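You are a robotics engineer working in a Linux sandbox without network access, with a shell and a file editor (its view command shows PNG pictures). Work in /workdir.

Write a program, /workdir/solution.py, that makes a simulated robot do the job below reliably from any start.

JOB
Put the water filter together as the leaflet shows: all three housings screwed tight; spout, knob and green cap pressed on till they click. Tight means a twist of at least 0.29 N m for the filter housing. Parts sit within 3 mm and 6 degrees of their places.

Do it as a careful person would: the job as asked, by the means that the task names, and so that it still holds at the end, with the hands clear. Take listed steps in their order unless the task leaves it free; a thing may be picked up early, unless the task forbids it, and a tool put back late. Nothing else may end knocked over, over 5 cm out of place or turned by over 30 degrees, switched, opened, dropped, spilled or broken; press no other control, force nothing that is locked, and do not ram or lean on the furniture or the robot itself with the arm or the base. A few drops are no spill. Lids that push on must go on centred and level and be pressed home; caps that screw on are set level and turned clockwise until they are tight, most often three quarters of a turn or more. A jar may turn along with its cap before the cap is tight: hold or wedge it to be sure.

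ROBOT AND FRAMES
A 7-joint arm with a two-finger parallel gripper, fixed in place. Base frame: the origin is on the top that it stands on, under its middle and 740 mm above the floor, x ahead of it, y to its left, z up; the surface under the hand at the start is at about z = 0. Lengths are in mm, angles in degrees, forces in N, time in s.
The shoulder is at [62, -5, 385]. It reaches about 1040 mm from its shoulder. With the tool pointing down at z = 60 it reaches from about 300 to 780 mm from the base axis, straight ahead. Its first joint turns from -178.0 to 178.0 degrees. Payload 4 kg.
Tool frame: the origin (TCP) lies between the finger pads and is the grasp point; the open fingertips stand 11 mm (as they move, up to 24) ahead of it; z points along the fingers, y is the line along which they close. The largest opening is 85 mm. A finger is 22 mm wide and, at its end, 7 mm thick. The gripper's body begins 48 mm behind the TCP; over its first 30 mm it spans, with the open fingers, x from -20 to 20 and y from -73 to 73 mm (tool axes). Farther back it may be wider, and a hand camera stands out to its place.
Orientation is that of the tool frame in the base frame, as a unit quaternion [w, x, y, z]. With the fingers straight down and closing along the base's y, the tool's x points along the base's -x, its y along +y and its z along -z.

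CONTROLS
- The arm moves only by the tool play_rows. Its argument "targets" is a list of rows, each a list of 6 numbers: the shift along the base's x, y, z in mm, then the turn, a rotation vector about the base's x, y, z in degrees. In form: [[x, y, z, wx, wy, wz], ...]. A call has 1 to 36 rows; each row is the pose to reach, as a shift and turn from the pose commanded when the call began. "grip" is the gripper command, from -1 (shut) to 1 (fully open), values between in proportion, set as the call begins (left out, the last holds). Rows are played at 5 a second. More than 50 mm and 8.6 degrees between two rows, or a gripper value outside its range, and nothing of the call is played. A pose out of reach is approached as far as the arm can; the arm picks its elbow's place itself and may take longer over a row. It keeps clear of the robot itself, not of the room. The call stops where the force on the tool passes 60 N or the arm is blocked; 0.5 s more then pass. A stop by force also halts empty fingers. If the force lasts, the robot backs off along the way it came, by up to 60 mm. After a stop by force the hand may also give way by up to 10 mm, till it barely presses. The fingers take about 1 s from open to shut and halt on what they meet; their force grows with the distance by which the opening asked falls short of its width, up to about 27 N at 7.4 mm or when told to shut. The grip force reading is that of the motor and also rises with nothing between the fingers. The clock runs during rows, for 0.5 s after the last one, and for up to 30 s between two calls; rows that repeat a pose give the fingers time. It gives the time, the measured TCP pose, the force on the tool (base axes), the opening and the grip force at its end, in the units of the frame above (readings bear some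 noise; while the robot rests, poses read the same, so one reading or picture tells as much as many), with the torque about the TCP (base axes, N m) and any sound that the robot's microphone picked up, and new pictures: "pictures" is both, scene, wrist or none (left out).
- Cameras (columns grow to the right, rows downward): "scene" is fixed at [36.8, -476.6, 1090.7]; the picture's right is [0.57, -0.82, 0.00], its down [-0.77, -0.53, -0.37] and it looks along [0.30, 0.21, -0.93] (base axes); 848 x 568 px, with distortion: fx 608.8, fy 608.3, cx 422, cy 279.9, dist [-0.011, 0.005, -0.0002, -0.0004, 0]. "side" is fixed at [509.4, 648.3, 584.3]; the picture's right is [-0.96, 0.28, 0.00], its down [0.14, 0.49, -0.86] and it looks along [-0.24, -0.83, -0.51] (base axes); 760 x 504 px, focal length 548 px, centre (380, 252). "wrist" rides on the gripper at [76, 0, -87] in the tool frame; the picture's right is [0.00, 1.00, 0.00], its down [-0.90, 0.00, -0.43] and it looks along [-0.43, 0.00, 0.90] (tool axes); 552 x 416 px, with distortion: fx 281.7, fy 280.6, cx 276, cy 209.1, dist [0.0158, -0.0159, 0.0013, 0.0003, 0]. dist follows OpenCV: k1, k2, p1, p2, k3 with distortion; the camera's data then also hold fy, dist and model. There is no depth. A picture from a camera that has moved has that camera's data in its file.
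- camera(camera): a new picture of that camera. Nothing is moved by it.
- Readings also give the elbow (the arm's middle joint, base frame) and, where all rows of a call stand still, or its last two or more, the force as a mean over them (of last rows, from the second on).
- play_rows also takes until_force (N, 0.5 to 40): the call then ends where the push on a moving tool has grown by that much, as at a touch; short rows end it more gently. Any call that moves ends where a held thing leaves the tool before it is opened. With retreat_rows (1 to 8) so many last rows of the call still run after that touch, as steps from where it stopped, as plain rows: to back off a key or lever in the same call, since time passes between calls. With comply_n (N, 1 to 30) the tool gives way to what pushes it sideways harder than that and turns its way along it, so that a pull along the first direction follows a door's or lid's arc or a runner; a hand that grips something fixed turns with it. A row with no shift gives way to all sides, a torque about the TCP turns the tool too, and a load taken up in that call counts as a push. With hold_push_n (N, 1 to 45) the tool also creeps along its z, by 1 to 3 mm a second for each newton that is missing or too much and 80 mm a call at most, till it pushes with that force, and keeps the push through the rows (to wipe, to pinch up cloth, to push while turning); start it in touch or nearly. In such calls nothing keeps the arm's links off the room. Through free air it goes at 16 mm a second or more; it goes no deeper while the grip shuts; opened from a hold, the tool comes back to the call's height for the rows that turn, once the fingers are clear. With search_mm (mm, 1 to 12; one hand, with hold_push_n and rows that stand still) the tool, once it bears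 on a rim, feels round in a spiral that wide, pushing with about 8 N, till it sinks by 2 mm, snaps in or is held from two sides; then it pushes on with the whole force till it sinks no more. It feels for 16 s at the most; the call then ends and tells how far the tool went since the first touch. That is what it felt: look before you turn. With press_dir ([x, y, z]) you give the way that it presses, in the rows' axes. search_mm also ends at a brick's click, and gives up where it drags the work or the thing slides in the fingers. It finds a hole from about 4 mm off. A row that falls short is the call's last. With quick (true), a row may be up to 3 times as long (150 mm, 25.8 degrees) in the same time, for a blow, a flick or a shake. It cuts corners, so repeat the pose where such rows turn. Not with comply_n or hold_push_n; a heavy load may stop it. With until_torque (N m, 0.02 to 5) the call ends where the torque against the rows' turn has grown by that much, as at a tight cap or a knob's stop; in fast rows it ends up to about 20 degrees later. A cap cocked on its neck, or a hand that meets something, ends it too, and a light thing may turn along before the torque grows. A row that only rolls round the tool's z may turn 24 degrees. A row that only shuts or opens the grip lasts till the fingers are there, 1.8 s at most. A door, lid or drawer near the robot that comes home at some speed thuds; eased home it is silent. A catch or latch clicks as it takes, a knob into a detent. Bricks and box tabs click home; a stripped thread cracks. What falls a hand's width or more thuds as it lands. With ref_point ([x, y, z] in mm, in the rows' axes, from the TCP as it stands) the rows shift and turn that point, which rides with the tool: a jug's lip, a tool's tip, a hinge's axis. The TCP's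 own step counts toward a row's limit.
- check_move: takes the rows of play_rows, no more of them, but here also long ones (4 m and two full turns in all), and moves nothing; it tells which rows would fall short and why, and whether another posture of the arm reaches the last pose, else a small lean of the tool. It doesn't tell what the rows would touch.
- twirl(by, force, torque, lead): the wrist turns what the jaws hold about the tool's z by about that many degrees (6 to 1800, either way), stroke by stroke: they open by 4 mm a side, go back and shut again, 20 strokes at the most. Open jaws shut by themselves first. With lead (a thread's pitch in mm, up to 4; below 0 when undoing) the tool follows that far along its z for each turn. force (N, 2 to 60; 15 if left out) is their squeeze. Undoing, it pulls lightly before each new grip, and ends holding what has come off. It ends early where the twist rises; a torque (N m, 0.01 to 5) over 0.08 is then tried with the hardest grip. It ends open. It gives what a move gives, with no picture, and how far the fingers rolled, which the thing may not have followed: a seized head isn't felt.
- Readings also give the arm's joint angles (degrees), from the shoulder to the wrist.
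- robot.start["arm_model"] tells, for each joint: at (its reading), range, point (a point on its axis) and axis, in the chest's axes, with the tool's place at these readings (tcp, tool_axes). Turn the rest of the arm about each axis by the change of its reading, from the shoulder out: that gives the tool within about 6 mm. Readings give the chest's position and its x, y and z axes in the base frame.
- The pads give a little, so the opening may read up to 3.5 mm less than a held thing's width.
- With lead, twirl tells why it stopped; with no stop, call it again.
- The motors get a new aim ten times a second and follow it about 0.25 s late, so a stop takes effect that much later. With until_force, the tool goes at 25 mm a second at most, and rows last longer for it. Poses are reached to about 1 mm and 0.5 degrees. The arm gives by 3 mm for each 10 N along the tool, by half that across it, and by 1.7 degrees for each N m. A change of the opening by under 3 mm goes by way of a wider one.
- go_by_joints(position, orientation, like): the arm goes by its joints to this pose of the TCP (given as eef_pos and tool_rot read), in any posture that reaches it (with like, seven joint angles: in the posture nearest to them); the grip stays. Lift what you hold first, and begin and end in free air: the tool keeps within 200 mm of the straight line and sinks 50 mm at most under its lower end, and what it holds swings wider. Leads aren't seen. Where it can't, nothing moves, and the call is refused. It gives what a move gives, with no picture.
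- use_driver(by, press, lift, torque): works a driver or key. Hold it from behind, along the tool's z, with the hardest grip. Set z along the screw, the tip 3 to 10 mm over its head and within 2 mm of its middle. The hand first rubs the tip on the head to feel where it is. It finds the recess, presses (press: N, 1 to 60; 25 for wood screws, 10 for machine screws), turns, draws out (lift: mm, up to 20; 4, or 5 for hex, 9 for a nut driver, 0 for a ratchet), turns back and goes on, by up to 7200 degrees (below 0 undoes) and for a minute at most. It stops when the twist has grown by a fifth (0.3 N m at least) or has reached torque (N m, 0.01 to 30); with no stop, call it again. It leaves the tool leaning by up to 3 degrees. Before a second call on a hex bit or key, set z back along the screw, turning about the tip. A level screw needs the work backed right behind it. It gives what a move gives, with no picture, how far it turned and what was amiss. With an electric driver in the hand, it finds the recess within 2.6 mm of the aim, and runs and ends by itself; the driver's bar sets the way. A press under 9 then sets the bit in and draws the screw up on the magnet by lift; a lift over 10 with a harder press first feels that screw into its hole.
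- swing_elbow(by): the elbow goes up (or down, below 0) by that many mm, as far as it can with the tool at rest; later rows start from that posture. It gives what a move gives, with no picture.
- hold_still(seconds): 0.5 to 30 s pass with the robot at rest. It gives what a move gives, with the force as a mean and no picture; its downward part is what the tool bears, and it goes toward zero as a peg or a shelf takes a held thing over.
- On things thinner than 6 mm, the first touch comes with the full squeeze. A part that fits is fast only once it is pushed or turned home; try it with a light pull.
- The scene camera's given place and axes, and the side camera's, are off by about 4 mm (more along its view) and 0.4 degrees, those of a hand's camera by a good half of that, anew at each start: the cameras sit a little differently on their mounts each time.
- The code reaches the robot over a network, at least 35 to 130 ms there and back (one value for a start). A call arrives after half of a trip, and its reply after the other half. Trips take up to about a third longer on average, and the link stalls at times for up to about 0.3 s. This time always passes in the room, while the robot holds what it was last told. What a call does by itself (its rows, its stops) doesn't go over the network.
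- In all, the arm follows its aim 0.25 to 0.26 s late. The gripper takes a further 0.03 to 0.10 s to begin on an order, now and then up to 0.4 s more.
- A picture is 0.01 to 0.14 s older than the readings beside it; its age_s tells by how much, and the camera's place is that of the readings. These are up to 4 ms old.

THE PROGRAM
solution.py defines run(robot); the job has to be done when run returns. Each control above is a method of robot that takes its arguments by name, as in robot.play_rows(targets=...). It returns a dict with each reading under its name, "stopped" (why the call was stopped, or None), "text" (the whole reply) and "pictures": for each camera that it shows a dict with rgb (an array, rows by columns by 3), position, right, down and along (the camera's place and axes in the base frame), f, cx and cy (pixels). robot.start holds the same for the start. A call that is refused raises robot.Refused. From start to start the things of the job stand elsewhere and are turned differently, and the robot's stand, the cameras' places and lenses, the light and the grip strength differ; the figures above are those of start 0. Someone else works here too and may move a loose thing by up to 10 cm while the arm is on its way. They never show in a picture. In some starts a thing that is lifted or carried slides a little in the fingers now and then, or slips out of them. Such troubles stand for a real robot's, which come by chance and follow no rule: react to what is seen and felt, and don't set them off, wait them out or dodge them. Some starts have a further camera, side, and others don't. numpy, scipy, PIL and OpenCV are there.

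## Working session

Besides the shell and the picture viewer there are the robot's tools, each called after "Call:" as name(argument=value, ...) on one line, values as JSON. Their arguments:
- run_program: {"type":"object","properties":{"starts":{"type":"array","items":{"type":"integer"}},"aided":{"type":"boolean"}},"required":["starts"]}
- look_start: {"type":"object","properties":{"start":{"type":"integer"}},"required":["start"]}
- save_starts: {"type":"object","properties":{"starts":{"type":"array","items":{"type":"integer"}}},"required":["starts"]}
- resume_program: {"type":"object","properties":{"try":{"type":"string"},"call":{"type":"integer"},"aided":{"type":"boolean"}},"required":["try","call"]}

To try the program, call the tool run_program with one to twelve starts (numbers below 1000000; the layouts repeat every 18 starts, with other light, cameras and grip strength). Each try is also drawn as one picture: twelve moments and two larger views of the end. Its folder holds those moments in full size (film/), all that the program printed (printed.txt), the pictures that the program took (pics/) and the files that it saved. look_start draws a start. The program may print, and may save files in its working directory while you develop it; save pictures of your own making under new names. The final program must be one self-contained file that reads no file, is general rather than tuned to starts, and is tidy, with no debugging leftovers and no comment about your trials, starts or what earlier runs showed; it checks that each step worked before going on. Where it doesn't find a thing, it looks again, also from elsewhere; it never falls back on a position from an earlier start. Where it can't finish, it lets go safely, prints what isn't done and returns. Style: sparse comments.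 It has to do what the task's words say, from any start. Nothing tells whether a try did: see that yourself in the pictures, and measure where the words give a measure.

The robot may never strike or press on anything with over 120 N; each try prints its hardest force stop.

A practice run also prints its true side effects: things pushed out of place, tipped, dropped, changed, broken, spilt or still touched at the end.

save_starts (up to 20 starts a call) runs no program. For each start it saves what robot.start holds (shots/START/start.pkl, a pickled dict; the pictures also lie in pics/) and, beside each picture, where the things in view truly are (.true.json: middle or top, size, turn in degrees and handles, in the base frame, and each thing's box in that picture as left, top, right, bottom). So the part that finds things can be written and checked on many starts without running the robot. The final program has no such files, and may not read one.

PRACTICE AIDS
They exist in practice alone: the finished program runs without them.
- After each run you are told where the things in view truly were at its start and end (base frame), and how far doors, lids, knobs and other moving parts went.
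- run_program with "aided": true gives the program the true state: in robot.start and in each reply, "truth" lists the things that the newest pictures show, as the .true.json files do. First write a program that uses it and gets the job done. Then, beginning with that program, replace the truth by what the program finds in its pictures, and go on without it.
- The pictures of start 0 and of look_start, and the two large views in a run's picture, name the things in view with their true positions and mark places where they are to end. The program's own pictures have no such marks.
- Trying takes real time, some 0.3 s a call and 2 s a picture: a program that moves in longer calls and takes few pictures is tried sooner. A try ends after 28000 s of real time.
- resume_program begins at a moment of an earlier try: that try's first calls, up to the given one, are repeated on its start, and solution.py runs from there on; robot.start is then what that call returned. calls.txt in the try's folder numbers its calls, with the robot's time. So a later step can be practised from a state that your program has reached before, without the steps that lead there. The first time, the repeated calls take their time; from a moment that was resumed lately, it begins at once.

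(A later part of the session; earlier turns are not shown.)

```bash
cd /workdir && cat build.sh && wc -l src/*.py dev/*.py && cat src/10_head.py src/20_arm.py src/30_motion.py
```

```text
#!/bin/bash
# usage: build.sh [extra files]; joins src/*.py and the extras into solution.py
cd /workdir; cat src/[0-9]*.py "$@" > solution.py; cat src/[0-9]*.py > lib.py
    83 src/10_head.py
   177 src/20_arm.py
   148 src/30_motion.py
    22 src/40_room.py
   220 src/50_view.py
    91 src/60_parts.py
   232 src/70_scene.py
   231 src/80_look.py
   555 src/90_job.py
    47 dev/base.py
    34 dev/data.py
    15 dev/drop.py
    15 dev/drop2.py
    31 dev/drop3.py
    17 dev/drops.py
    16 dev/e1.py
   104 dev/e2.py
    25 dev/e3.py
    35 dev/e4.py
     4 dev/ed.py
    23 dev/holdtest.py
    53 dev/hook.py
    26 dev/noway.py
    31 dev/offline.py
     7 dev/p1.py
    13 dev/p2.py
    11 dev/p3.py
    20 dev/rec.py
    16 dev/short.py
    24 dev/sus.py
    10 dev/t_spout.py
     8 dev/t_twirl.py
     7 dev/tips.py
    32 dev/util.py
  2383 total
"""Puts the water filter together as its leaflet shows. Lengths in mm, angles in degrees."""
import collections
import contextlib
import copy
import re

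import cv2
import numpy as np
from scipy.spatial.transform import Rotation

X, Y, Z = np.eye(3)
HERE = np.eye(4)


class Trouble(Exception):
    """A step that did not work."""


class NoWay(Trouble):
    """The arm cannot get there."""


class Hopeless(Exception):
    """Something that another try will not mend."""


# ---------------------------------------------------------------- poses

def unit(v):
    return v / np.maximum(np.linalg.norm(v, axis=-1, keepdims=True), 1e-9)


def shift(x=0.0, y=0.0, z=0.0):
    T = np.eye(4)
    T[:3, 3] = x, y, z
    return T


def turn(axis, angle=1.0):
    T = np.eye(4)
    T[:3, :3] = Rotation.from_rotvec(np.asarray(axis, float) * angle, degrees=True).as_matrix()
    return T


def apply(T, points):
    return np.asarray(points, float) @ T[:3, :3].T + T[:3, 3]


def inv(T):
    return np.linalg.inv(T)


def rotvec(R):
    return Rotation.from_matrix(R).as_rotvec(degrees=True)


def wrap(angle):
    return (angle + 180) % 360 - 180


def heading(v):
    return np.degrees(np.arctan2(v[..., 1], v[..., 0]))


def angle_between(a, b):
    return np.degrees(np.arccos(np.clip(unit(a) @ unit(b), -1, 1)))


def lean_of(T):
    return angle_between(T[:3, 2], Z)


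def pointing(yaw, tilt=0.0):
    """Tool pointing down, its camera behind it as seen along yaw, the fingers tilted forward."""
    return turn(Z, yaw) @ turn(Y, 180 - tilt)


def between(A, B, step=45.0, step_angle=8.0):
    """Poses on the straight way from A to B, without A."""
    d, w = B[:3, 3] - A[:3, 3], rotvec(B[:3, :3] @ A[:3, :3].T)
    n = int(max(np.linalg.norm(d) / step, np.linalg.norm(w) / step_angle)) + 1
    return [shift(*(A[:3, 3] + d * s)) @ turn(w, s) @ shift(*-A[:3, 3]) @ A for s in np.arange(1, n + 1) / n]


# ---------------------------------------------------------------- the arm and what is in its way

class Solid:
    """A box, or an upright cylinder if only a radius and a height are given."""

    def __init__(self, T, low, high):
        low, high = np.array(low, float), np.array(high, float)
        self.round = len(low) == 2
        middle = (0, 0, (low[1] + high[1]) / 2) if self.round else (low + high) / 2
        self.half = np.array([high[0], (high[1] - low[1]) / 2]) if self.round else (high - low) / 2
        self.T, self.reach = T @ shift(*middle), np.linalg.norm(self.half)

    def at(self, T):
        solid = copy.copy(self)
        solid.T = T @ self.T
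        return solid

    def distance(self, points):
        p = (points - self.T[:3, 3]) @ self.T[:3, :3]
        if self.round:
            p = np.stack([np.hypot(p[..., 0], p[..., 1]), p[..., 2]], -1)
        d = np.abs(p) - self.half
        return np.linalg.norm(np.maximum(d, 0), axis=-1) + np.minimum(d.max(-1), 0)

    def hides(self, points, eye):
        p = (points - self.T[:3, 3]) @ self.T[:3, :3]
        d = (eye - self.T[:3, 3]) @ self.T[:3, :3] - p + 1e-7
        half = self.half[[0, 0, 1]] if self.round else self.half
        a, b = (-half - p) / d, (half - p) / d
        enter, leave = np.maximum(np.minimum(a, b).max(-1), 0), np.minimum(np.maximum(a, b).min(-1), 1)
        if not self.round:
            return enter < leave
        p, d = p[..., :2], d[..., :2]
        nearest = np.clip(-(p * d).sum(-1) / (d * d).sum(-1), enter, leave)
        return (enter < leave) & (np.linalg.norm(p + nearest[..., None] * d, axis=-1) < half[0])


def circle(radius, z=0.0, n=48):
    a = np.arange(n) * 2 * np.pi / n
    return np.stack([radius * np.cos(a), radius * np.sin(a), np.full(n, float(z))], 1)


def post(T, radius, low, high):
    return Solid(T, (0, low), (radius, high))


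ROBOT_BODY = [Solid(np.eye(4), (-97, -134, 0), (123, 222, 100)), post(shift(60), 52, 100, 440),
              post(shift(-62, 174), 45, 100, 1100)]


def fingertip(gap):
    """How far the fingertips stand ahead of the TCP at this opening."""
    return np.sqrt(57.2 ** 2 - (gap / 2 - 4.9) ** 2) - 32.6


def hand_spheres(gap, care=1.0):
    """The hand as rows of x, y, z, radius and the room to spare that is wanted there."""
    tip, inner = fingertip(gap), gap / 2
    rows = [(0, y, -70, 22, 4) for y in (-22, 0, 22)]
    rows += [(0, 0, z, 42, 8) for z in (-115, -150, -190, -230, -270)]
    rows += [(55, y, -149, 22, 8) for y in (-30, 0, 30)]
    rows += [(82, 0, -98, 22, 6), (55, 0, -110, 10, 6), (-42, 0, -92, 20, 6), (-42, 0, -108, 20, 6)]
    for side in (-1, 1):
        rows += [(x, side * (inner + r), tip - back, r, 0) for x in (-7.5, 0, 7.5)
                 for back, r in ((3.5, 3.5), (12, 4), (21, 4.5), (31, 5))]
        for x in (-8, 8):
            rows += [(x, side * (inner + 17), tip - 48, 13, 3), (x, side * (inner / 2 + 39), -58, 13, 4),
                     (x, side * 60, -78, 13, 4)]
    return np.array(rows, float) * [1, 1, 1, 1, care]


def hand_solids(T, gap):
    """What of the hand may hide things from its camera."""
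    tip, inner = fingertip(gap), gap / 2
    solids = [Solid(T, (-22, -45, -100), (24, 45, -53))]
    for side in (T, T @ turn(Z, 180)):
        solids += [Solid(side, (-12, inner - 0.3, tip - 40), (12, inner + 8.5, tip - 0.5)),
                   Solid(side, (-16, inner + 7, tip - 50), (16, inner + 14, tip - 23)),
                   Solid(side, (-21, inner - 1, tip - 62), (21, inner + 25, tip - 40)),
                   Solid(side, (-21, inner / 2 + 5, -70), (21, inner / 2 + 52, tip - 52))]
    return solids


def room_to_spare(spheres, poses, solids):
    """The least distance, for each pose, of spheres that ride with it from the solids."""
    poses = np.reshape(poses, (-1, 4, 4))
    points = np.einsum('nij,kj->nki', poses[:, :3, :3], spheres[:, :3]) + poses[:, None, :3, 3]
    return least_distance(points, spheres[:, 3] + spheres[:, 4], solids)


def least_distance(points, radii, solids):
    least = np.full(len(points), 60.0)
    middle = points.mean(1)
    reach = (np.linalg.norm(points - middle[:, None], axis=-1) + radii).max(1)
    for solid in solids:
        near = solid.distance(middle) - reach < least
        if near.any():
            least[near] = np.minimum(least[near], (solid.distance(points[near]) - radii).min(1))
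    return least


class Arm:
    """Kinematics, for many postures at once."""
    SPARE = np.array([10, 10, 10, 1.5, 10, 8, 22])

    def __init__(self, start):
        model = start['arm_model']
        chest = shift(*start['chest position'])
        chest[:3, :3] = np.transpose(start['chest axes'])
        self.at = np.array(model['at'])
        self.low, self.high = np.transpose(model['range']) + [self.SPARE, -self.SPARE]
        self.points = apply(chest, model['point'])
        self.axes = unit(np.array(model['axis']) @ chest[:3, :3].T)
        tool = shift(*model['tcp'])
        tool[:3, :3] = Rotation.from_matrix(np.transpose(model['tool_axes'])).as_matrix()
        self.tool = chest @ tool
        self.foot = np.append(self.points[0, :2], self.points[1, 2])
        self.upper, self.fore = np.linalg.norm(self.points[[3, 5]] - self.points[[1, 3]], axis=1)
        self.hand = np.linalg.norm(self.tool[:3, 3] - self.points[5])

    def forward(self, q):
        """Tool poses, and the joints' points and axes."""
        q = np.radians(np.atleast_2d(q) - self.at)
        R, t = np.tile(np.eye(3), (len(q), 1, 1)), np.zeros((len(q), 3))
        points, axes = [], []
        for k, (point, axis) in enumerate(zip(self.points, self.axes)):
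            points.append(R @ point + t)
            axes.append(R @ axis)
            K = np.cross(np.eye(3), axis)
            R = R @ (np.eye(3) + np.sin(q[:, k, None, None]) * K + (1 - np.cos(q[:, k, None, None])) * (K @ K))
            t = points[-1] - R @ point
        T = np.tile(np.eye(4), (len(q), 1, 1))
        T[:, :3, :3], T[:, :3, 3] = R @ self.tool[:3, :3], R @ self.tool[:3, 3] + t
        return T, np.stack(points, 1), np.stack(axes, 1)

    def elbow_up(self, T):
        """Postures near those that reach the poses with the elbow straight up."""
        wrist = T[:, :3, 3] - self.hand * T[:, :3, 2] - self.foot
        a, b = self.upper, self.fore
        d = np.clip(np.linalg.norm(wrist, axis=1), a - b + 1, a + b - 1)
        q = np.zeros((len(T), 7))
        q[:, 0] = np.arctan2(wrist[:, 1], wrist[:, 0])
        q[:, 1] = np.arctan2(np.hypot(wrist[:, 0], wrist[:, 1]), wrist[:, 2]) \
            - np.arccos((a * a + d * d - b * b) / (2 * a * d))
        q[:, 3] = np.pi - np.arccos((a * a + b * b - d * d) / (2 * a * b))
        forearm = Rotation.from_euler('ZY', np.c_[q[:, 0], q[:, 1] + q[:, 3]]).as_matrix()
        local = forearm.transpose(0, 2, 1) @ T[:, :3, :3]
        q[:, 5] = np.arctan2(local[:, 0, 2], local[:, 2, 2])
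        roll = Rotation.from_euler('y', -q[:, 5]).as_matrix() @ local
        q[:, 6] = np.arctan2(roll[:, 1, 0], -roll[:, 0, 0])
        return np.degrees(q)

    def solve(self, T, seed=None):
        """Joint angles for the poses, and how many degrees they keep from their ends (below 0: no good)."""
        T = np.reshape(T, (-1, 4, 4))
        q = self.elbow_up(T) if seed is None else np.array(np.broadcast_to(seed, (len(T), 7)), float)
        for _ in range(9):
            now, points, axes = self.forward(q)
            error = np.c_[(T[:, :3, 3] - now[:, :3, 3]) / 300,
                          np.cross(now[:, :3, :3], T[:, :3, :3], axis=1).sum(2) / 2]
            J = np.concatenate([np.cross(axes, now[:, None, :3, 3] - points) / 300, axes], 2)
            step = J @ np.linalg.solve(J.transpose(0, 2, 1) @ J + 2e-3 * np.eye(6), error[..., None])
            q += np.degrees(np.clip(step[..., 0], -0.4, 0.4))
        if seed is None:
            q = wrap(q)
        spare = np.minimum(q - self.low, self.high - q).min(1)
        return q, np.where((np.linalg.norm(error, axis=1) < 0.006) & (q[:, 3] > 14), spare, -99)

    def room(self, q, solids):
        """Room to spare for the links."""
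        _, points, _ = self.forward(q)
        shoulder, elbow, wrist = points[:, 1], points[:, 3], points[:, 5]
        chain = [shoulder + (elbow - shoulder) * s for s in (0.5, 0.75, 1)]
        chain += [elbow + (wrist - elbow) * s for s in (0.25, 0.5, 0.75, 1)]
        return least_distance(np.stack(chain, 1), np.array([70, 75, 85, 70, 60, 60, 68]), solids)

# ---------------------------------------------------------------- moving

class Mover:
    """Keeps track of the commanded pose and of what was heard, and finds ways through free air."""

    def __init__(self, robot):
        self.robot = robot
        self.arm = Arm(robot.start)
        self.sounds = []
        self.dice = np.random.default_rng(0)
        self.bias = np.zeros(3)
        self.note(robot.start)
        self.aim = self.pose
        self.opening = self.gap

    def note(self, reply):
        self.reply = reply
        self.stopped = reply['stopped'] or ('out of reach' if 'out of reach' in reply['text'] else '')
        w, *v = reply['tool_rot']
        self.pose = shift(*reply['eef_pos'] - self.bias)
        self.pose[:3, :3] = Rotation.from_quat([*v, w]).as_matrix()
        self.joints = np.array(reply['joint angles'], float)
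        self.force = np.array(reply.get('mean force', reply['ft_force']), float)
        self.gap = reply['finger_gap']
        self.sounds += re.findall(r'snap|click|pop|crack|thud', str(reply.get('heard', '')))

    def play(self, poses, opening=None, **options):
        """One call. Tells whether all of its rows were played."""
        rows = [[*(T[:3, 3] - self.aim[:3, 3]), *rotvec(T[:3, :3] @ self.aim[:3, :3].T)] for T in poses]
        if opening is not None:
            self.opening = float(np.clip(opening, 0, 85))
            options['grip'] = self.opening / 42.5 - 1
        self.note(self.robot.play_rows(targets=np.round(rows, 3).tolist(), pictures='none', **options))
        if "row's line" in self.stopped:
            way = np.array([T for A, B in zip([self.aim] + poses, poses) for T in between(A, B, 0.2, 1)])
            self.aim = way[np.linalg.norm(way[:, :3, 3] - self.pose[:3, 3], axis=1).argmin()]
        else:
            self.aim = self.pose if self.stopped else poses[-1]
        if 'left the tool' in self.stopped:
            raise Trouble('a part slipped out of the fingers')
        return not self.stopped

    def follow(self, poses, **options):
        for first in range(0, len(poses), 30):
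            if not self.play(poses[first:first + 30], **options):
                raise Trouble(f'a move ended early: {self.stopped}')

    def line(self, T, step=30.0, **options):
        self.follow(between(self.aim, T, step), **options)

    def rise(self, height, step=20.0):
        self.line(shift(z=height) @ self.aim, step)

    def grip(self, opening):
        self.play([self.aim] * 2, opening)

    def touch(self, T, force, step):
        """Goes toward T until the push has grown by force. Tells whether it did."""
        poses = between(self.aim, T, step, 2)
        return not all(self.play(poses[k:k + 36], until_force=force) for k in range(0, len(poses), 36))

    def settle(self, T, within=0.5):
        """Circles in on T, so that no joint is left sticking short of it."""
        spiral = [shift(*r * np.array([np.cos(a), np.sin(a), 0.4 * np.sin(a / 2)])) @ T
                  for a, r in zip(np.arange(8) * np.pi / 2, np.linspace(1.3, 0.2, 8))]
        for _ in range(4):
            if np.linalg.norm((self.pose - T)[:2, 3]) < within and np.linalg.norm(self.aim - T) < 0.01:
                return
            self.follow(between(self.aim, T, 4, 2) + spiral + [T])

    def swing(self, T, posture):
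        x, y, z, w = Rotation.from_matrix(T[:3, :3]).as_quat()
        try:
            self.note(self.robot.go_by_joints(position=(T[:3, 3] + self.bias).tolist(),
                                              orientation=[w, x, y, z], like=posture.tolist()))
        except self.robot.Refused:
            poses = [self.aim]
            for via in [*self.arm.forward(joint_way([self.joints, posture], 8))[0][:-1], T]:
                poses += between(poses[-1], via)
            return self.follow(poses[1:])
        self.aim = self.pose if self.stopped else T
        if self.stopped:
            raise Trouble(f'a move ended early: {self.stopped}')

    def routes(self, goal, posture):
        """Postures to pass on the way to the goal, straight or over a height, the shortest route first."""
        arm = self.arm
        begin = arm.solve(self.aim, self.joints)[0][0]
        raised = []
        for T, q in ((self.aim, begin), (goal, posture)):
            ups, spare = arm.solve([shift(z=height) @ T for height in (35, 80, 150)], q)
            raised.append([[]] + [[up] for up in ups[spare > -1]])
        middles = [[]]
        for lean, bend in ((30, 112), (16, 105), (8, 100), (22, 88), (0, 118)):
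            over = [np.clip([q[0], lean, 0, bend, 0, 180 - lean - bend, q[6] + q[4] * np.cos(np.radians(q[5]))],
                            arm.low, arm.high) for q in (begin, posture)]
            middles += [over, [(over[0] + over[1]) / 2]]
        return sorted((np.array([begin, *a, *middle, *b, posture]) for a in raised[0] for b in raised[1]
                       for middle in middles), key=lambda q: (np.abs(np.diff(q, axis=0)).max(1) + 15).sum())

    def plan(self, goal, posture, spheres, solids):
        """The first route that keeps clear, or else the best one, bent until it does."""
        arm, routes = self.arm, self.routes(goal, posture)

        def room(q):
            return np.minimum(room_to_spare(spheres, arm.forward(q)[0], solids + ROBOT_BODY), arm.room(q, solids))

        def lack(route):
            way = joint_way(route, 2)
            at = arm.forward(way)[0][:, :3, 3]
            wanted = np.minimum(*(end - 1 + 0.1 * np.linalg.norm(at - T[:3, 3], axis=1)
                                  for end, T in zip(ends, (self.aim, goal))))
            lacks = np.maximum(np.minimum(wanted, 20) - room(way), 0)
            return lacks.max() + lacks.sum() / 20

        ends, lacks = room(routes[0][[0, -1]]), []
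        for route in routes:
            lacks.append(lack(route))
            if lacks[-1] == 0:
                return route
        best, least = routes[np.argmin(lacks)], min(lacks)
        for _ in range(250):
            if least < 2:
                break
            route, k = best.copy(), self.dice.integers(1, len(best))
            if len(best) < 7 and (k == len(best) - 1 or self.dice.random() < 0.2):
                route = np.insert(best, k, (best[k - 1] + best[k]) / 2, 0)
            k = min(k, len(route) - 2)
            route[k] = np.clip(route[k] + self.dice.normal(0, 1, 7) * self.dice.uniform(2, 12), arm.low, arm.high)
            if route[k, 3] > 14 and (less := lack(route)) < least - 0.2:
                best, least = route, less
        if least > 9:
            raise NoWay('there is no free way')
        return best

    def travel(self, goal, posture, spheres, solids):
        stops = joint_way(self.plan(goal, posture, spheres, solids), [70, 40, 90, 60, 400, 90, 400])
        for q in stops[:-1]:
            self.swing(self.arm.forward(q)[0][0], q)
        self.swing(goal, posture)


def joint_way(postures, step):
    """Postures on the straight joint moves from one to the next, without the first."""
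    counts = (np.abs(np.diff(postures, axis=0)) / step).max(1).astype(int) + 1
    return np.vstack([np.linspace(a, b, n + 1)[1:] for a, b, n in zip(postures, postures[1:], counts)])
```

```bash
cd /workdir && cat src/40_room.py src/50_view.py src/60_parts.py
```

```text
# ---------------------------------------------------------------- the counter

def furniture(F):
    """What stands around the work, in the frame of the ring rack: x toward the back wall."""
    return {
        'counter': Solid(F, (-2000, -2000, -100), (2000, 2000, 0)),
        'back wall': Solid(F, (478, -2000, 0), (600, 2000, 2000)),
        'side wall': Solid(F, (-2000, -1200, 0), (2000, -1025, 2000)),
        'towel': Solid(F, (-800, -1200, 50), (-190, -935, 450)),
        'shelf': Solid(F, (225, -2000, 700), (600, 2000, 2000)),
        'leaflet': Solid(F @ shift(273) @ turn(Y, 27.5), (0, -548, 0), (6, -116, 306)),
        'easel': Solid(F, (380, -548, 0), (480, -116, 200)),
        'easel foot': Solid(F, (280, -548, 0), (480, -116, 6)),
        'first jar': post(F @ shift(171, -907), 24, 0, 91),
        'front jars': Solid(F, (219, -945, 0), (415, -885, 91)),
        'back jars': Solid(F, (146, -1030, 0), (415, -945, 91)),
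        'green tray': Solid(F, (258, 92, 0), (480, 375, 30)),
        'yellow cloth': Solid(F, (270, 120, 0), (480, 345, 80)),
        'white tray': Solid(F, (-25, 135, 0), (250, 362, 55)),
    }


# ---------------------------------------------------------------- pictures

RAY = np.linspace(0, 1, 30)[:, None]


def camera_pose(picture):
    T = shift(*picture['position'])
    T[:3, :3] = Rotation.from_matrix(np.transpose([picture['right'], picture['down'], picture['along']])).as_matrix()
    return T


class View:
    """A picture with its camera, and what of the hand is in the way."""

    def __init__(self, picture, hand=()):
        self.rgb = cv2.GaussianBlur(picture['rgb'] * np.float32([1, 1, 1.06]), (0, 0), 0.6)
        self.level = np.percentile(self.rgb[::4, ::4].mean(2), 70)
        self.T = camera_pose(picture)
        self.hand = list(hand)
        self.focal = np.array([picture['f'], picture.get('fy', picture['f'])])
        self.centre = np.array([picture['cx'], picture['cy']]) - 0.5
        self.dist = np.array(picture.get('dist', np.zeros(5)), float)

    @property
    def eye(self):
        return self.T[:3, 3]

    def project(self, points, T=None):
        T = self.T if T is None else T
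        p = (np.asarray(points, float) - T[:3, 3]) @ T[:3, :3]
        depth = np.maximum(p[..., 2], 1)
        x, y = np.clip(p[..., 0] / depth, -30, 30), np.clip(p[..., 1] / depth, -30, 30)
        k1, k2, p1, p2, k3 = self.dist
        r2 = np.minimum(x * x + y * y, 2)
        gain = 1 + r2 * (k1 + r2 * (k2 + r2 * k3))
        bent = np.stack([x * gain + 2 * p1 * x * y + p2 * (r2 + 2 * x * x),
                         y * gain + 2 * p2 * x * y + p1 * (r2 + 2 * y * y)], -1)
        return bent * self.focal + self.centre

    def sees(self, points, solids=()):
        pixels = self.project(points)
        seen = ((pixels > 4) & (pixels < np.array(self.rgb.shape[1::-1]) - 5)).all(-1)
        solids = [*self.hand, *solids]
        if seen.any() and solids:
            middle = points[seen].mean(0)
            spread = np.linalg.norm(points[seen] - middle, axis=1).max()
            ray = middle + RAY * (self.eye - middle)
            width = (1 - RAY) * spread + np.linalg.norm(ray[1] - ray[0]) / 2
            gaps = np.linalg.norm(ray[:, None] - [solid.T[:3, 3] for solid in solids], axis=2) - width
            for solid, gap in zip(solids, gaps.min(0)):
                if gap < solid.reach and (solid.distance(ray) < width[:, 0]).any():
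                    seen[seen] = ~solid.hides(points[seen], self.eye)
        return seen

    def sample(self, pixels):
        flat = np.reshape(pixels, (-1, 2)).astype(np.float32)
        grid = np.resize(flat, (len(flat) // 512 + 1, 512, 2))
        values = cv2.remap(self.rgb, grid[..., 0], grid[..., 1], cv2.INTER_LINEAR, borderMode=cv2.BORDER_REPLICATE)
        return values.reshape(-1, 3)[:len(flat)].reshape(*pixels.shape[:-1], 3)

    def tints(self, rgb):
        """Logarithms of red over green, of blue over green and of the brightness within this picture."""
        r, g, b = np.moveaxis(np.log((rgb + 6) / self.level), -1, 0)
        return r - g, b - g, (r + g + b) / 3


def ramp(x, low, high):
    return np.clip((x - low) / (high - low), 0, 1)


# Mixes of red, green and blue that are higher on a piece than around it; ANY is for whatever change.
PALE, BLUE, RED, GREEN, ORANGE = (-0.8, 0, 1), (-1, 0, 1), (1, -2, 1), (-1, 2, -1), (1.3, -1, -1)
DARK = (-0.33, -0.33, -0.33)
ANY = ((0.5, 1.2), (0.5, 0), (0.5, -1.2))


def contrast(step, channel):
    step = step @ np.float32(channel)
    return np.linalg.norm(step, axis=-1) if channel is ANY else step


class Hull:
    """A convex piece, told from what is behind it by a channel."""

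    def __init__(self, cloud, channel):
        self.cloud, self.channel = cloud, channel

    def outline(self, view, T):
        """Points of the silhouette in the thing's frame, and their outward normals in the picture."""
        pixels = view.project(apply(T, self.cloud))
        order = cv2.convexHull(pixels.astype(np.float32), returnPoints=False)[:, 0]
        order = np.append(order, order[0])
        along = np.append(0, np.cumsum(np.linalg.norm(np.diff(pixels[order], axis=0), axis=1) + 1e-9))
        marks = np.linspace(0, along[-1], int(np.clip(along[-1] / 3, 24, 160)), endpoint=False)
        points = np.stack([np.interp(marks, along, self.cloud[order, k]) for k in range(3)], 1)
        tangent = unit(np.diff(pixels[order], axis=0))[np.searchsorted(along, marks, 'right') - 1]
        return points, tangent[:, ::-1] * [1, -1]


class Disc:
    """A round face or hole, seen only from the side that it faces."""

    def __init__(self, middle, radius, channel, facing=1):
        self.middle, self.channel, self.facing = np.array(middle, float), channel, facing
        self.cloud = self.middle + circle(radius)

    def outline(self, view, T):
        if unit(apply(inv(T), view.eye) - self.middle)[2] * self.facing < 0.35:
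            return np.zeros((0, 3)), np.zeros((0, 2))
        return Hull.outline(self, view, T)


class Tube:
    """A round tube along a line of points."""

    def __init__(self, line, radius, channel):
        self.cloud, self.radius, self.channel = line, radius, channel

    def outline(self, view, T):
        across = np.cross(unit(np.gradient(self.cloud, axis=0)), unit(apply(inv(T), view.eye) - self.cloud))
        side_on = np.linalg.norm(across, axis=1) > 0.35
        line, across = self.cloud[side_on], self.radius * unit(across[side_on])
        points = np.vstack([line + across, line - across])
        return points, unit(view.project(apply(T, points)) - view.project(apply(T, np.vstack([line, line]))))


class Shape:
    """What a thing looks like. Its cores may hide its own pieces; no piece is thinner than twice its depth."""

    def __init__(self, pieces, cores=(), depth=4.0, colour=None):
        self.pieces, self.cores, self.depth, self.colour = pieces, cores, depth, colour

    def outlines(self, view, T, solids):
        solids = [*solids, *(core.at(T) for core in self.cores)]
        for k, piece in enumerate(self.pieces):
            points, normals = piece.outline(view, T)
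            seen = view.sees(apply(T, points), solids)
            yield k, points[seen], normals[seen], len(seen)


def likeness(views, shape, T, offsets, solids):
    """How well the thing would match the views at T, shifted by each of the small offsets."""
    match, seen = np.zeros((len(shape.pieces), len(offsets))), np.full(len(shape.pieces), 1e-6)
    for view in views:
        for k, points, normals, count in shape.outlines(view, T, solids):
            if len(points):
                share, every = len(points) / count, count // 32 + 1
                points, normals = apply(T, points[::every]), normals[::every]
                pixels = view.project(points + offsets[:, None])
                across = normals * shape.depth * view.focal[0] / np.linalg.norm(points - view.eye, axis=1)[:, None]
                inside, outside = view.sample(pixels - across), view.sample(pixels + across)
                step = contrast(inside - outside, shape.pieces[k].channel) / ((inside + outside).mean(-1) / 2 + 15)
                coloured = shape.colour(*view.tints(inside)) if shape.colour and k == 0 else 1
                match[k] += share * (ramp(step, 0.03, 0.25) * coloured).mean(1)
                seen[k] += share
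    weights = np.minimum(seen, 1) * np.where(np.arange(len(seen)), 0.5, 1)
    return np.exp(weights @ np.log(match / seen[:, None] + 0.02) / weights.sum()) * seen[0] / (seen[0] + 0.25)


def find_edges(view, pixels, normals, channel, reach):
    """Where the channel falls most steeply along each normal: the offset in pixels, and the fall."""
    s = np.arange(-reach - 1.5, reach + 1.6, 0.5)
    profile = view.sample(pixels[:, None] + s[:, None] * normals[:, None])
    fall = contrast(profile[:, :-4] - profile[:, 4:], channel) / (profile.mean((1, 2))[:, None] + 15)
    s = s[3:-3]
    peaks = fall[:, 1:-1] * ((fall[:, 1:-1] >= fall[:, :-2]) & (fall[:, 1:-1] >= fall[:, 2:]))
    rows, k = np.arange(len(fall)), (np.sqrt(np.maximum(peaks, 0)) * (1 - 0.4 * (s / reach) ** 2)).argmax(1)
    a, b, c = fall[rows, k], fall[rows, k + 1], fall[rows, k + 2]
    return s[k] + 0.25 * np.clip((c - a) / np.maximum(2 * b - a - c, 1e-6), -1, 1), peaks[rows, k]


def moved(p):
    return shift(*p[:3]) @ turn(p[3:6])


class Fit:
    """Moves a thing until its outlines lie on edges in the views.

    It may shift and turn in the frame axes by about leeway; with six more figures the camera's mount may too.
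    Blur makes a piece look a little thicker or thinner, which is allowed for.
    score is the share of the visible outline that lies on an edge, seen how many whole outlines are visible.
    """

    def __init__(self, views, shape, T, leeway, solids=(), axes=None, reaches=(7, 4, 2.5, 2)):
        leeway = np.array([*leeway, *np.zeros(12)][:12] + [0.2] * len(shape.pieces))
        free = np.flatnonzero(leeway)
        axes = T if axes is None else axes
        local, p = inv(axes) @ T, np.zeros(len(leeway))

        def misses(p):
            pose, mount = axes @ moved(p) @ local, moved(p[6:])
            return np.concatenate([((view.project(apply(pose, points), view.T @ mount) - pixels) * normals).sum(1)
                                   + p[12 + k] for view, k, points, pixels, normals, _ in found])

        self.T, self.mount, self.score, self.seen = T, HERE, 0.0, 0.0
        for reach in reaches:
            found, self.seen = [], 0.0
            for view in views:
                outlines = list(shape.outlines(view, self.T, solids))
                self.seen += sum(len(entry[1]) for entry in outlines) / (sum(entry[3] for entry in outlines) + 1e-6)
                for k, points, normals, _ in outlines:
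                    if len(points):
                        pixels = view.project(apply(self.T, points), view.T @ self.mount) + p[12 + k] * normals
                        offset, fall = find_edges(view, pixels, normals, shape.pieces[k].channel, reach)
                        found.append((view, k, points, pixels + offset[:, None] * normals, normals, fall))
            if not found:
                self.score = 0.0
                return
            sure = ramp(np.concatenate([entry[-1] for entry in found]), 0.02, 0.09)
            for _ in range(3):
                miss = misses(p)
                weight = sure / (1 + (miss / (0.25 * reach)) ** 2) / reach
                J = np.stack([misses(p + 0.1 * np.eye(len(p))[k]) - miss for k in free], 1) * 10
                p[free] -= np.linalg.solve(J.T * weight @ J + np.diag(leeway[free] ** -2.0),
                                           J.T * weight @ miss + p[free] / leeway[free] ** 2)
            self.T, self.mount = axes @ moved(p) @ local, moved(p[6:])
            self.score = float(np.mean(sure * ramp(np.abs(misses(p)), 1.3, 0.6)))
            self.p = p


# ---------------------------------------------------------------- the parts

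def drum(radius, low, high, rounding=1.0):
    edge = rounding * np.array([(0, 1), (0.3, 0.3), (1, 0)])
    return np.vstack([circle(radius - inset, z, 36) for inset, depth in edge for z in (low + depth, high - depth)])


def rounded_box(length, width, radius, levels):
    """Points round a box with round corners; levels are pairs of a height and an inset."""
    rims = [apply(turn(Z, 7.5), circle(radius - inset, z, 24)) for z, inset in levels]
    return np.vstack([rim + np.sign(rim) * [length / 2 - radius, width / 2 - radius, 0] for rim in rims])


def grey(u, v):
    return ramp(np.hypot(u, v), 0.3, 0.18)


def blue(u, v, w):
    return ramp(v - u, 0.25, 0.45)


class Kind(Shape):
    """A kind of part, in a frame at its foot.

    drums: radius, foot and top of the cylinders that it fills; mark: a point that shows its colour when it stands;
    falls: the leans at which it can rest after a fall; grips: a height on its axis and how far the fingertips pass it.
    """

    def __init__(self, name, pieces, colour, drums, mark, falls, grips, depth=4.0):
        super().__init__(pieces, [post(HERE, r - 2, low + 1.5, high - 4) for r, low, high in drums], depth, colour)
        self.name, self.mark, self.falls, self.grips = name, np.array(mark, float), falls, grips
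        self.blocks = [post(HERE, *size) for size in drums]
        self.radius, self.height = max(size[0] for size in drums), max(size[2] for size in drums)
        self.width, self.doubt, self.leans = 2 * self.radius, 0.15, (0,)
        self.points = np.vstack([circle(r, z, 12) for r, low, high in drums
                                 for z in np.linspace(low, high, int((high - low) / 20) + 2)])


def cartridge(name, channel, colour):
    return Kind(f'{name} cartridge',
                [Hull(drum(18, 0, 90.2, 0.5), channel), Disc((0, 0, 90.2), 6.6, DARK), Disc((0, 0, 0), 6.6, DARK, -1)],
                colour, [(17.5, 0, 92)], (12, 0, 92), (0, 90), [(70, 10), (58, 8), (80, 8), (34, 8), (12, 8)])


CAP = Kind('vent cap', [Hull(drum(8.4, 0, 14.8), GREEN)], lambda u, v, w: ramp(-u - v, 0.3, 0.55),
           [(9, 0, 14.5)], (0, 0, 8), (0, 90), [(9, 5), (9.5, 3), (9.5, 1), (5, 3)], 3.5)
KNOB = Kind('knob', [Hull(drum(13, 0.5, 18), ANY), Disc((0, 0, 18), 12.3, ANY), Disc((0, 0, 0), 12.6, ANY, -1)],
            lambda u, v, w: grey(u, v), [(13, 0, 20)], (0, 0, 11), (0, 90), [(11, 7), (12, 4), (14, 2), (7, 4)])
RING = Kind('ring', [Tube(circle(26.4, 2), 2, RED)], lambda u, v, w: ramp(u + v, 0.12, 0.3),
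            [(29, 0, 4)], (27, 0, 2), (0,), [(2, 4), (2, 1.5)], 2.0)
RING.cores = []
SEDIMENT = cartridge('sediment', ANY, lambda u, v, w: grey(u, v) * ramp(w, -0.6, -0.3))
CARBON = cartridge('carbon', DARK, lambda u, v, w: grey(u / 1.5, v / 1.5) * ramp(w, -0.4, -0.7))
MINERAL = cartridge('mineral', ORANGE, lambda u, v, w: ramp(u - v, 0.7, 0.95))
CARTRIDGES = (SEDIMENT, CARBON, MINERAL)
STOPPER = Kind('stopper', [Hull(drum(12.5, 6, 16.1, 1.5), BLUE), Hull(drum(5.7, 0, 6.5), BLUE)], blue,
               [(13, 6.5, 16.5), (5.7, 0, 8)], (0, 0, 11.5), (0, 41, 90, 180), [(11.5, 3.5), (12.5, 2), (13, 0.5)])
STOPPER.leans = (0, 41)
HOUSING = Kind('housing', [Hull(drum(28.4, 98, 116.2, 1.4), BLUE), Hull(drum(28.6, 0, 21.5), BLUE)], blue,
               [(29, 0, 119)], (0, 0, 112), (0, 90, 180), [(110, 11), (88, 11), (12, 11)], 2.5)
HOUSING.cores = [post(HERE, 27, 99.5, 114.5)]

SPOUT_LINE = np.array([(0, 0, z) for z in np.arange(34, 105, 2.5)]
                      + [(30 - 30 * np.cos(a), 0, 105 + 30 * np.sin(a)) for a in np.linspace(0, np.pi, 36)]
                      + [(60, 0, z) for z in np.arange(102.5, 90, -2.5)])
SPOUT = Kind('spout', [Tube(SPOUT_LINE, 5.1, ANY), Hull(drum(10.5, 0, 30), ANY)], None,
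             [(10.5, 0, 30), (5.5, 30, 112)], (0, 0, 15), (90, -90), [(102, 10), (58, 4)], 3.0)
SPOUT.blocks += [Solid(HERE, (0, -5.5, 105), (65, 5.5, 141)), post(shift(60), 6, 88, 110)]
SPOUT.cores += [Solid(shift(*point), (-3, -3, -3), (3, 3, 3)) for point in SPOUT_LINE[32::3]]
SPOUT.points = np.vstack([SPOUT.points, SPOUT_LINE[28::5]])
SPOUT.height, SPOUT.width = 141, 10.5
SEDIMENT.doubt = KNOB.doubt = SPOUT.doubt = 0.35

NECKS = [(-108, 14), (-22, 14), (64, 14)]
DECK = 40.0
NECK = Kind('neck', [Disc((0, 0, 12.2), 20.4, DARK)], None, [(25.5, 0, 12)], (0, 0, 12), (0,), [(9, 5), (9, 2.5)])
NECK.cores = []
BASE = Shape([Hull(rounded_box(310, 130, 7.5, [(0, 5), (2.2, 2.2), (7.5, 0), (32.5, 0), (35.4, 0.6), (37.8, 2.2),
                                               (39.4, 4.6), (40, 7.4)]), PALE)]
             + [Disc((*neck, 52), 20.4, DARK) for neck in NECKS], depth=5.0)
BASE_BLOCKS = [Solid(HERE, (-155, -65, 0), (155, 65, DECK)), Solid(HERE, (-114, 60, 10), (-102, 85, 30)),
               post(shift(126, 30), 5, DECK, 58), post(shift(122, -36), 3, DECK, 50), post(shift(-65, -44), 5, DECK, 49),
               *(post(shift(*neck), *size) for neck in NECKS for size in ((24.5, DECK, 52), (5.5, DECK, 58)))]

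TRAY = Shape([Hull(rounded_box(311.5, 251.5, 18, [(0, 12), (10, 0), (12, 1)]), PALE)], depth=5.0)
TRAY_FLOOR = Solid(HERE, (-150, -120, 0), (150, 120, 4))
TRAY_RIMS = [Solid(turn(Z, yaw), (x - 8, -y, 0), (x, y, 13))
             for yaw, x, y in ((0, 156, 126), (180, 156, 126), (90, 126, 156), (270, 126, 156))]
RAILS = [Solid(HERE, (x - 2.5, -113, 0), (x + 2.5, 113, 12)) for x in (-116.5, -92.5)]
RACK = shift(-104.5)
```

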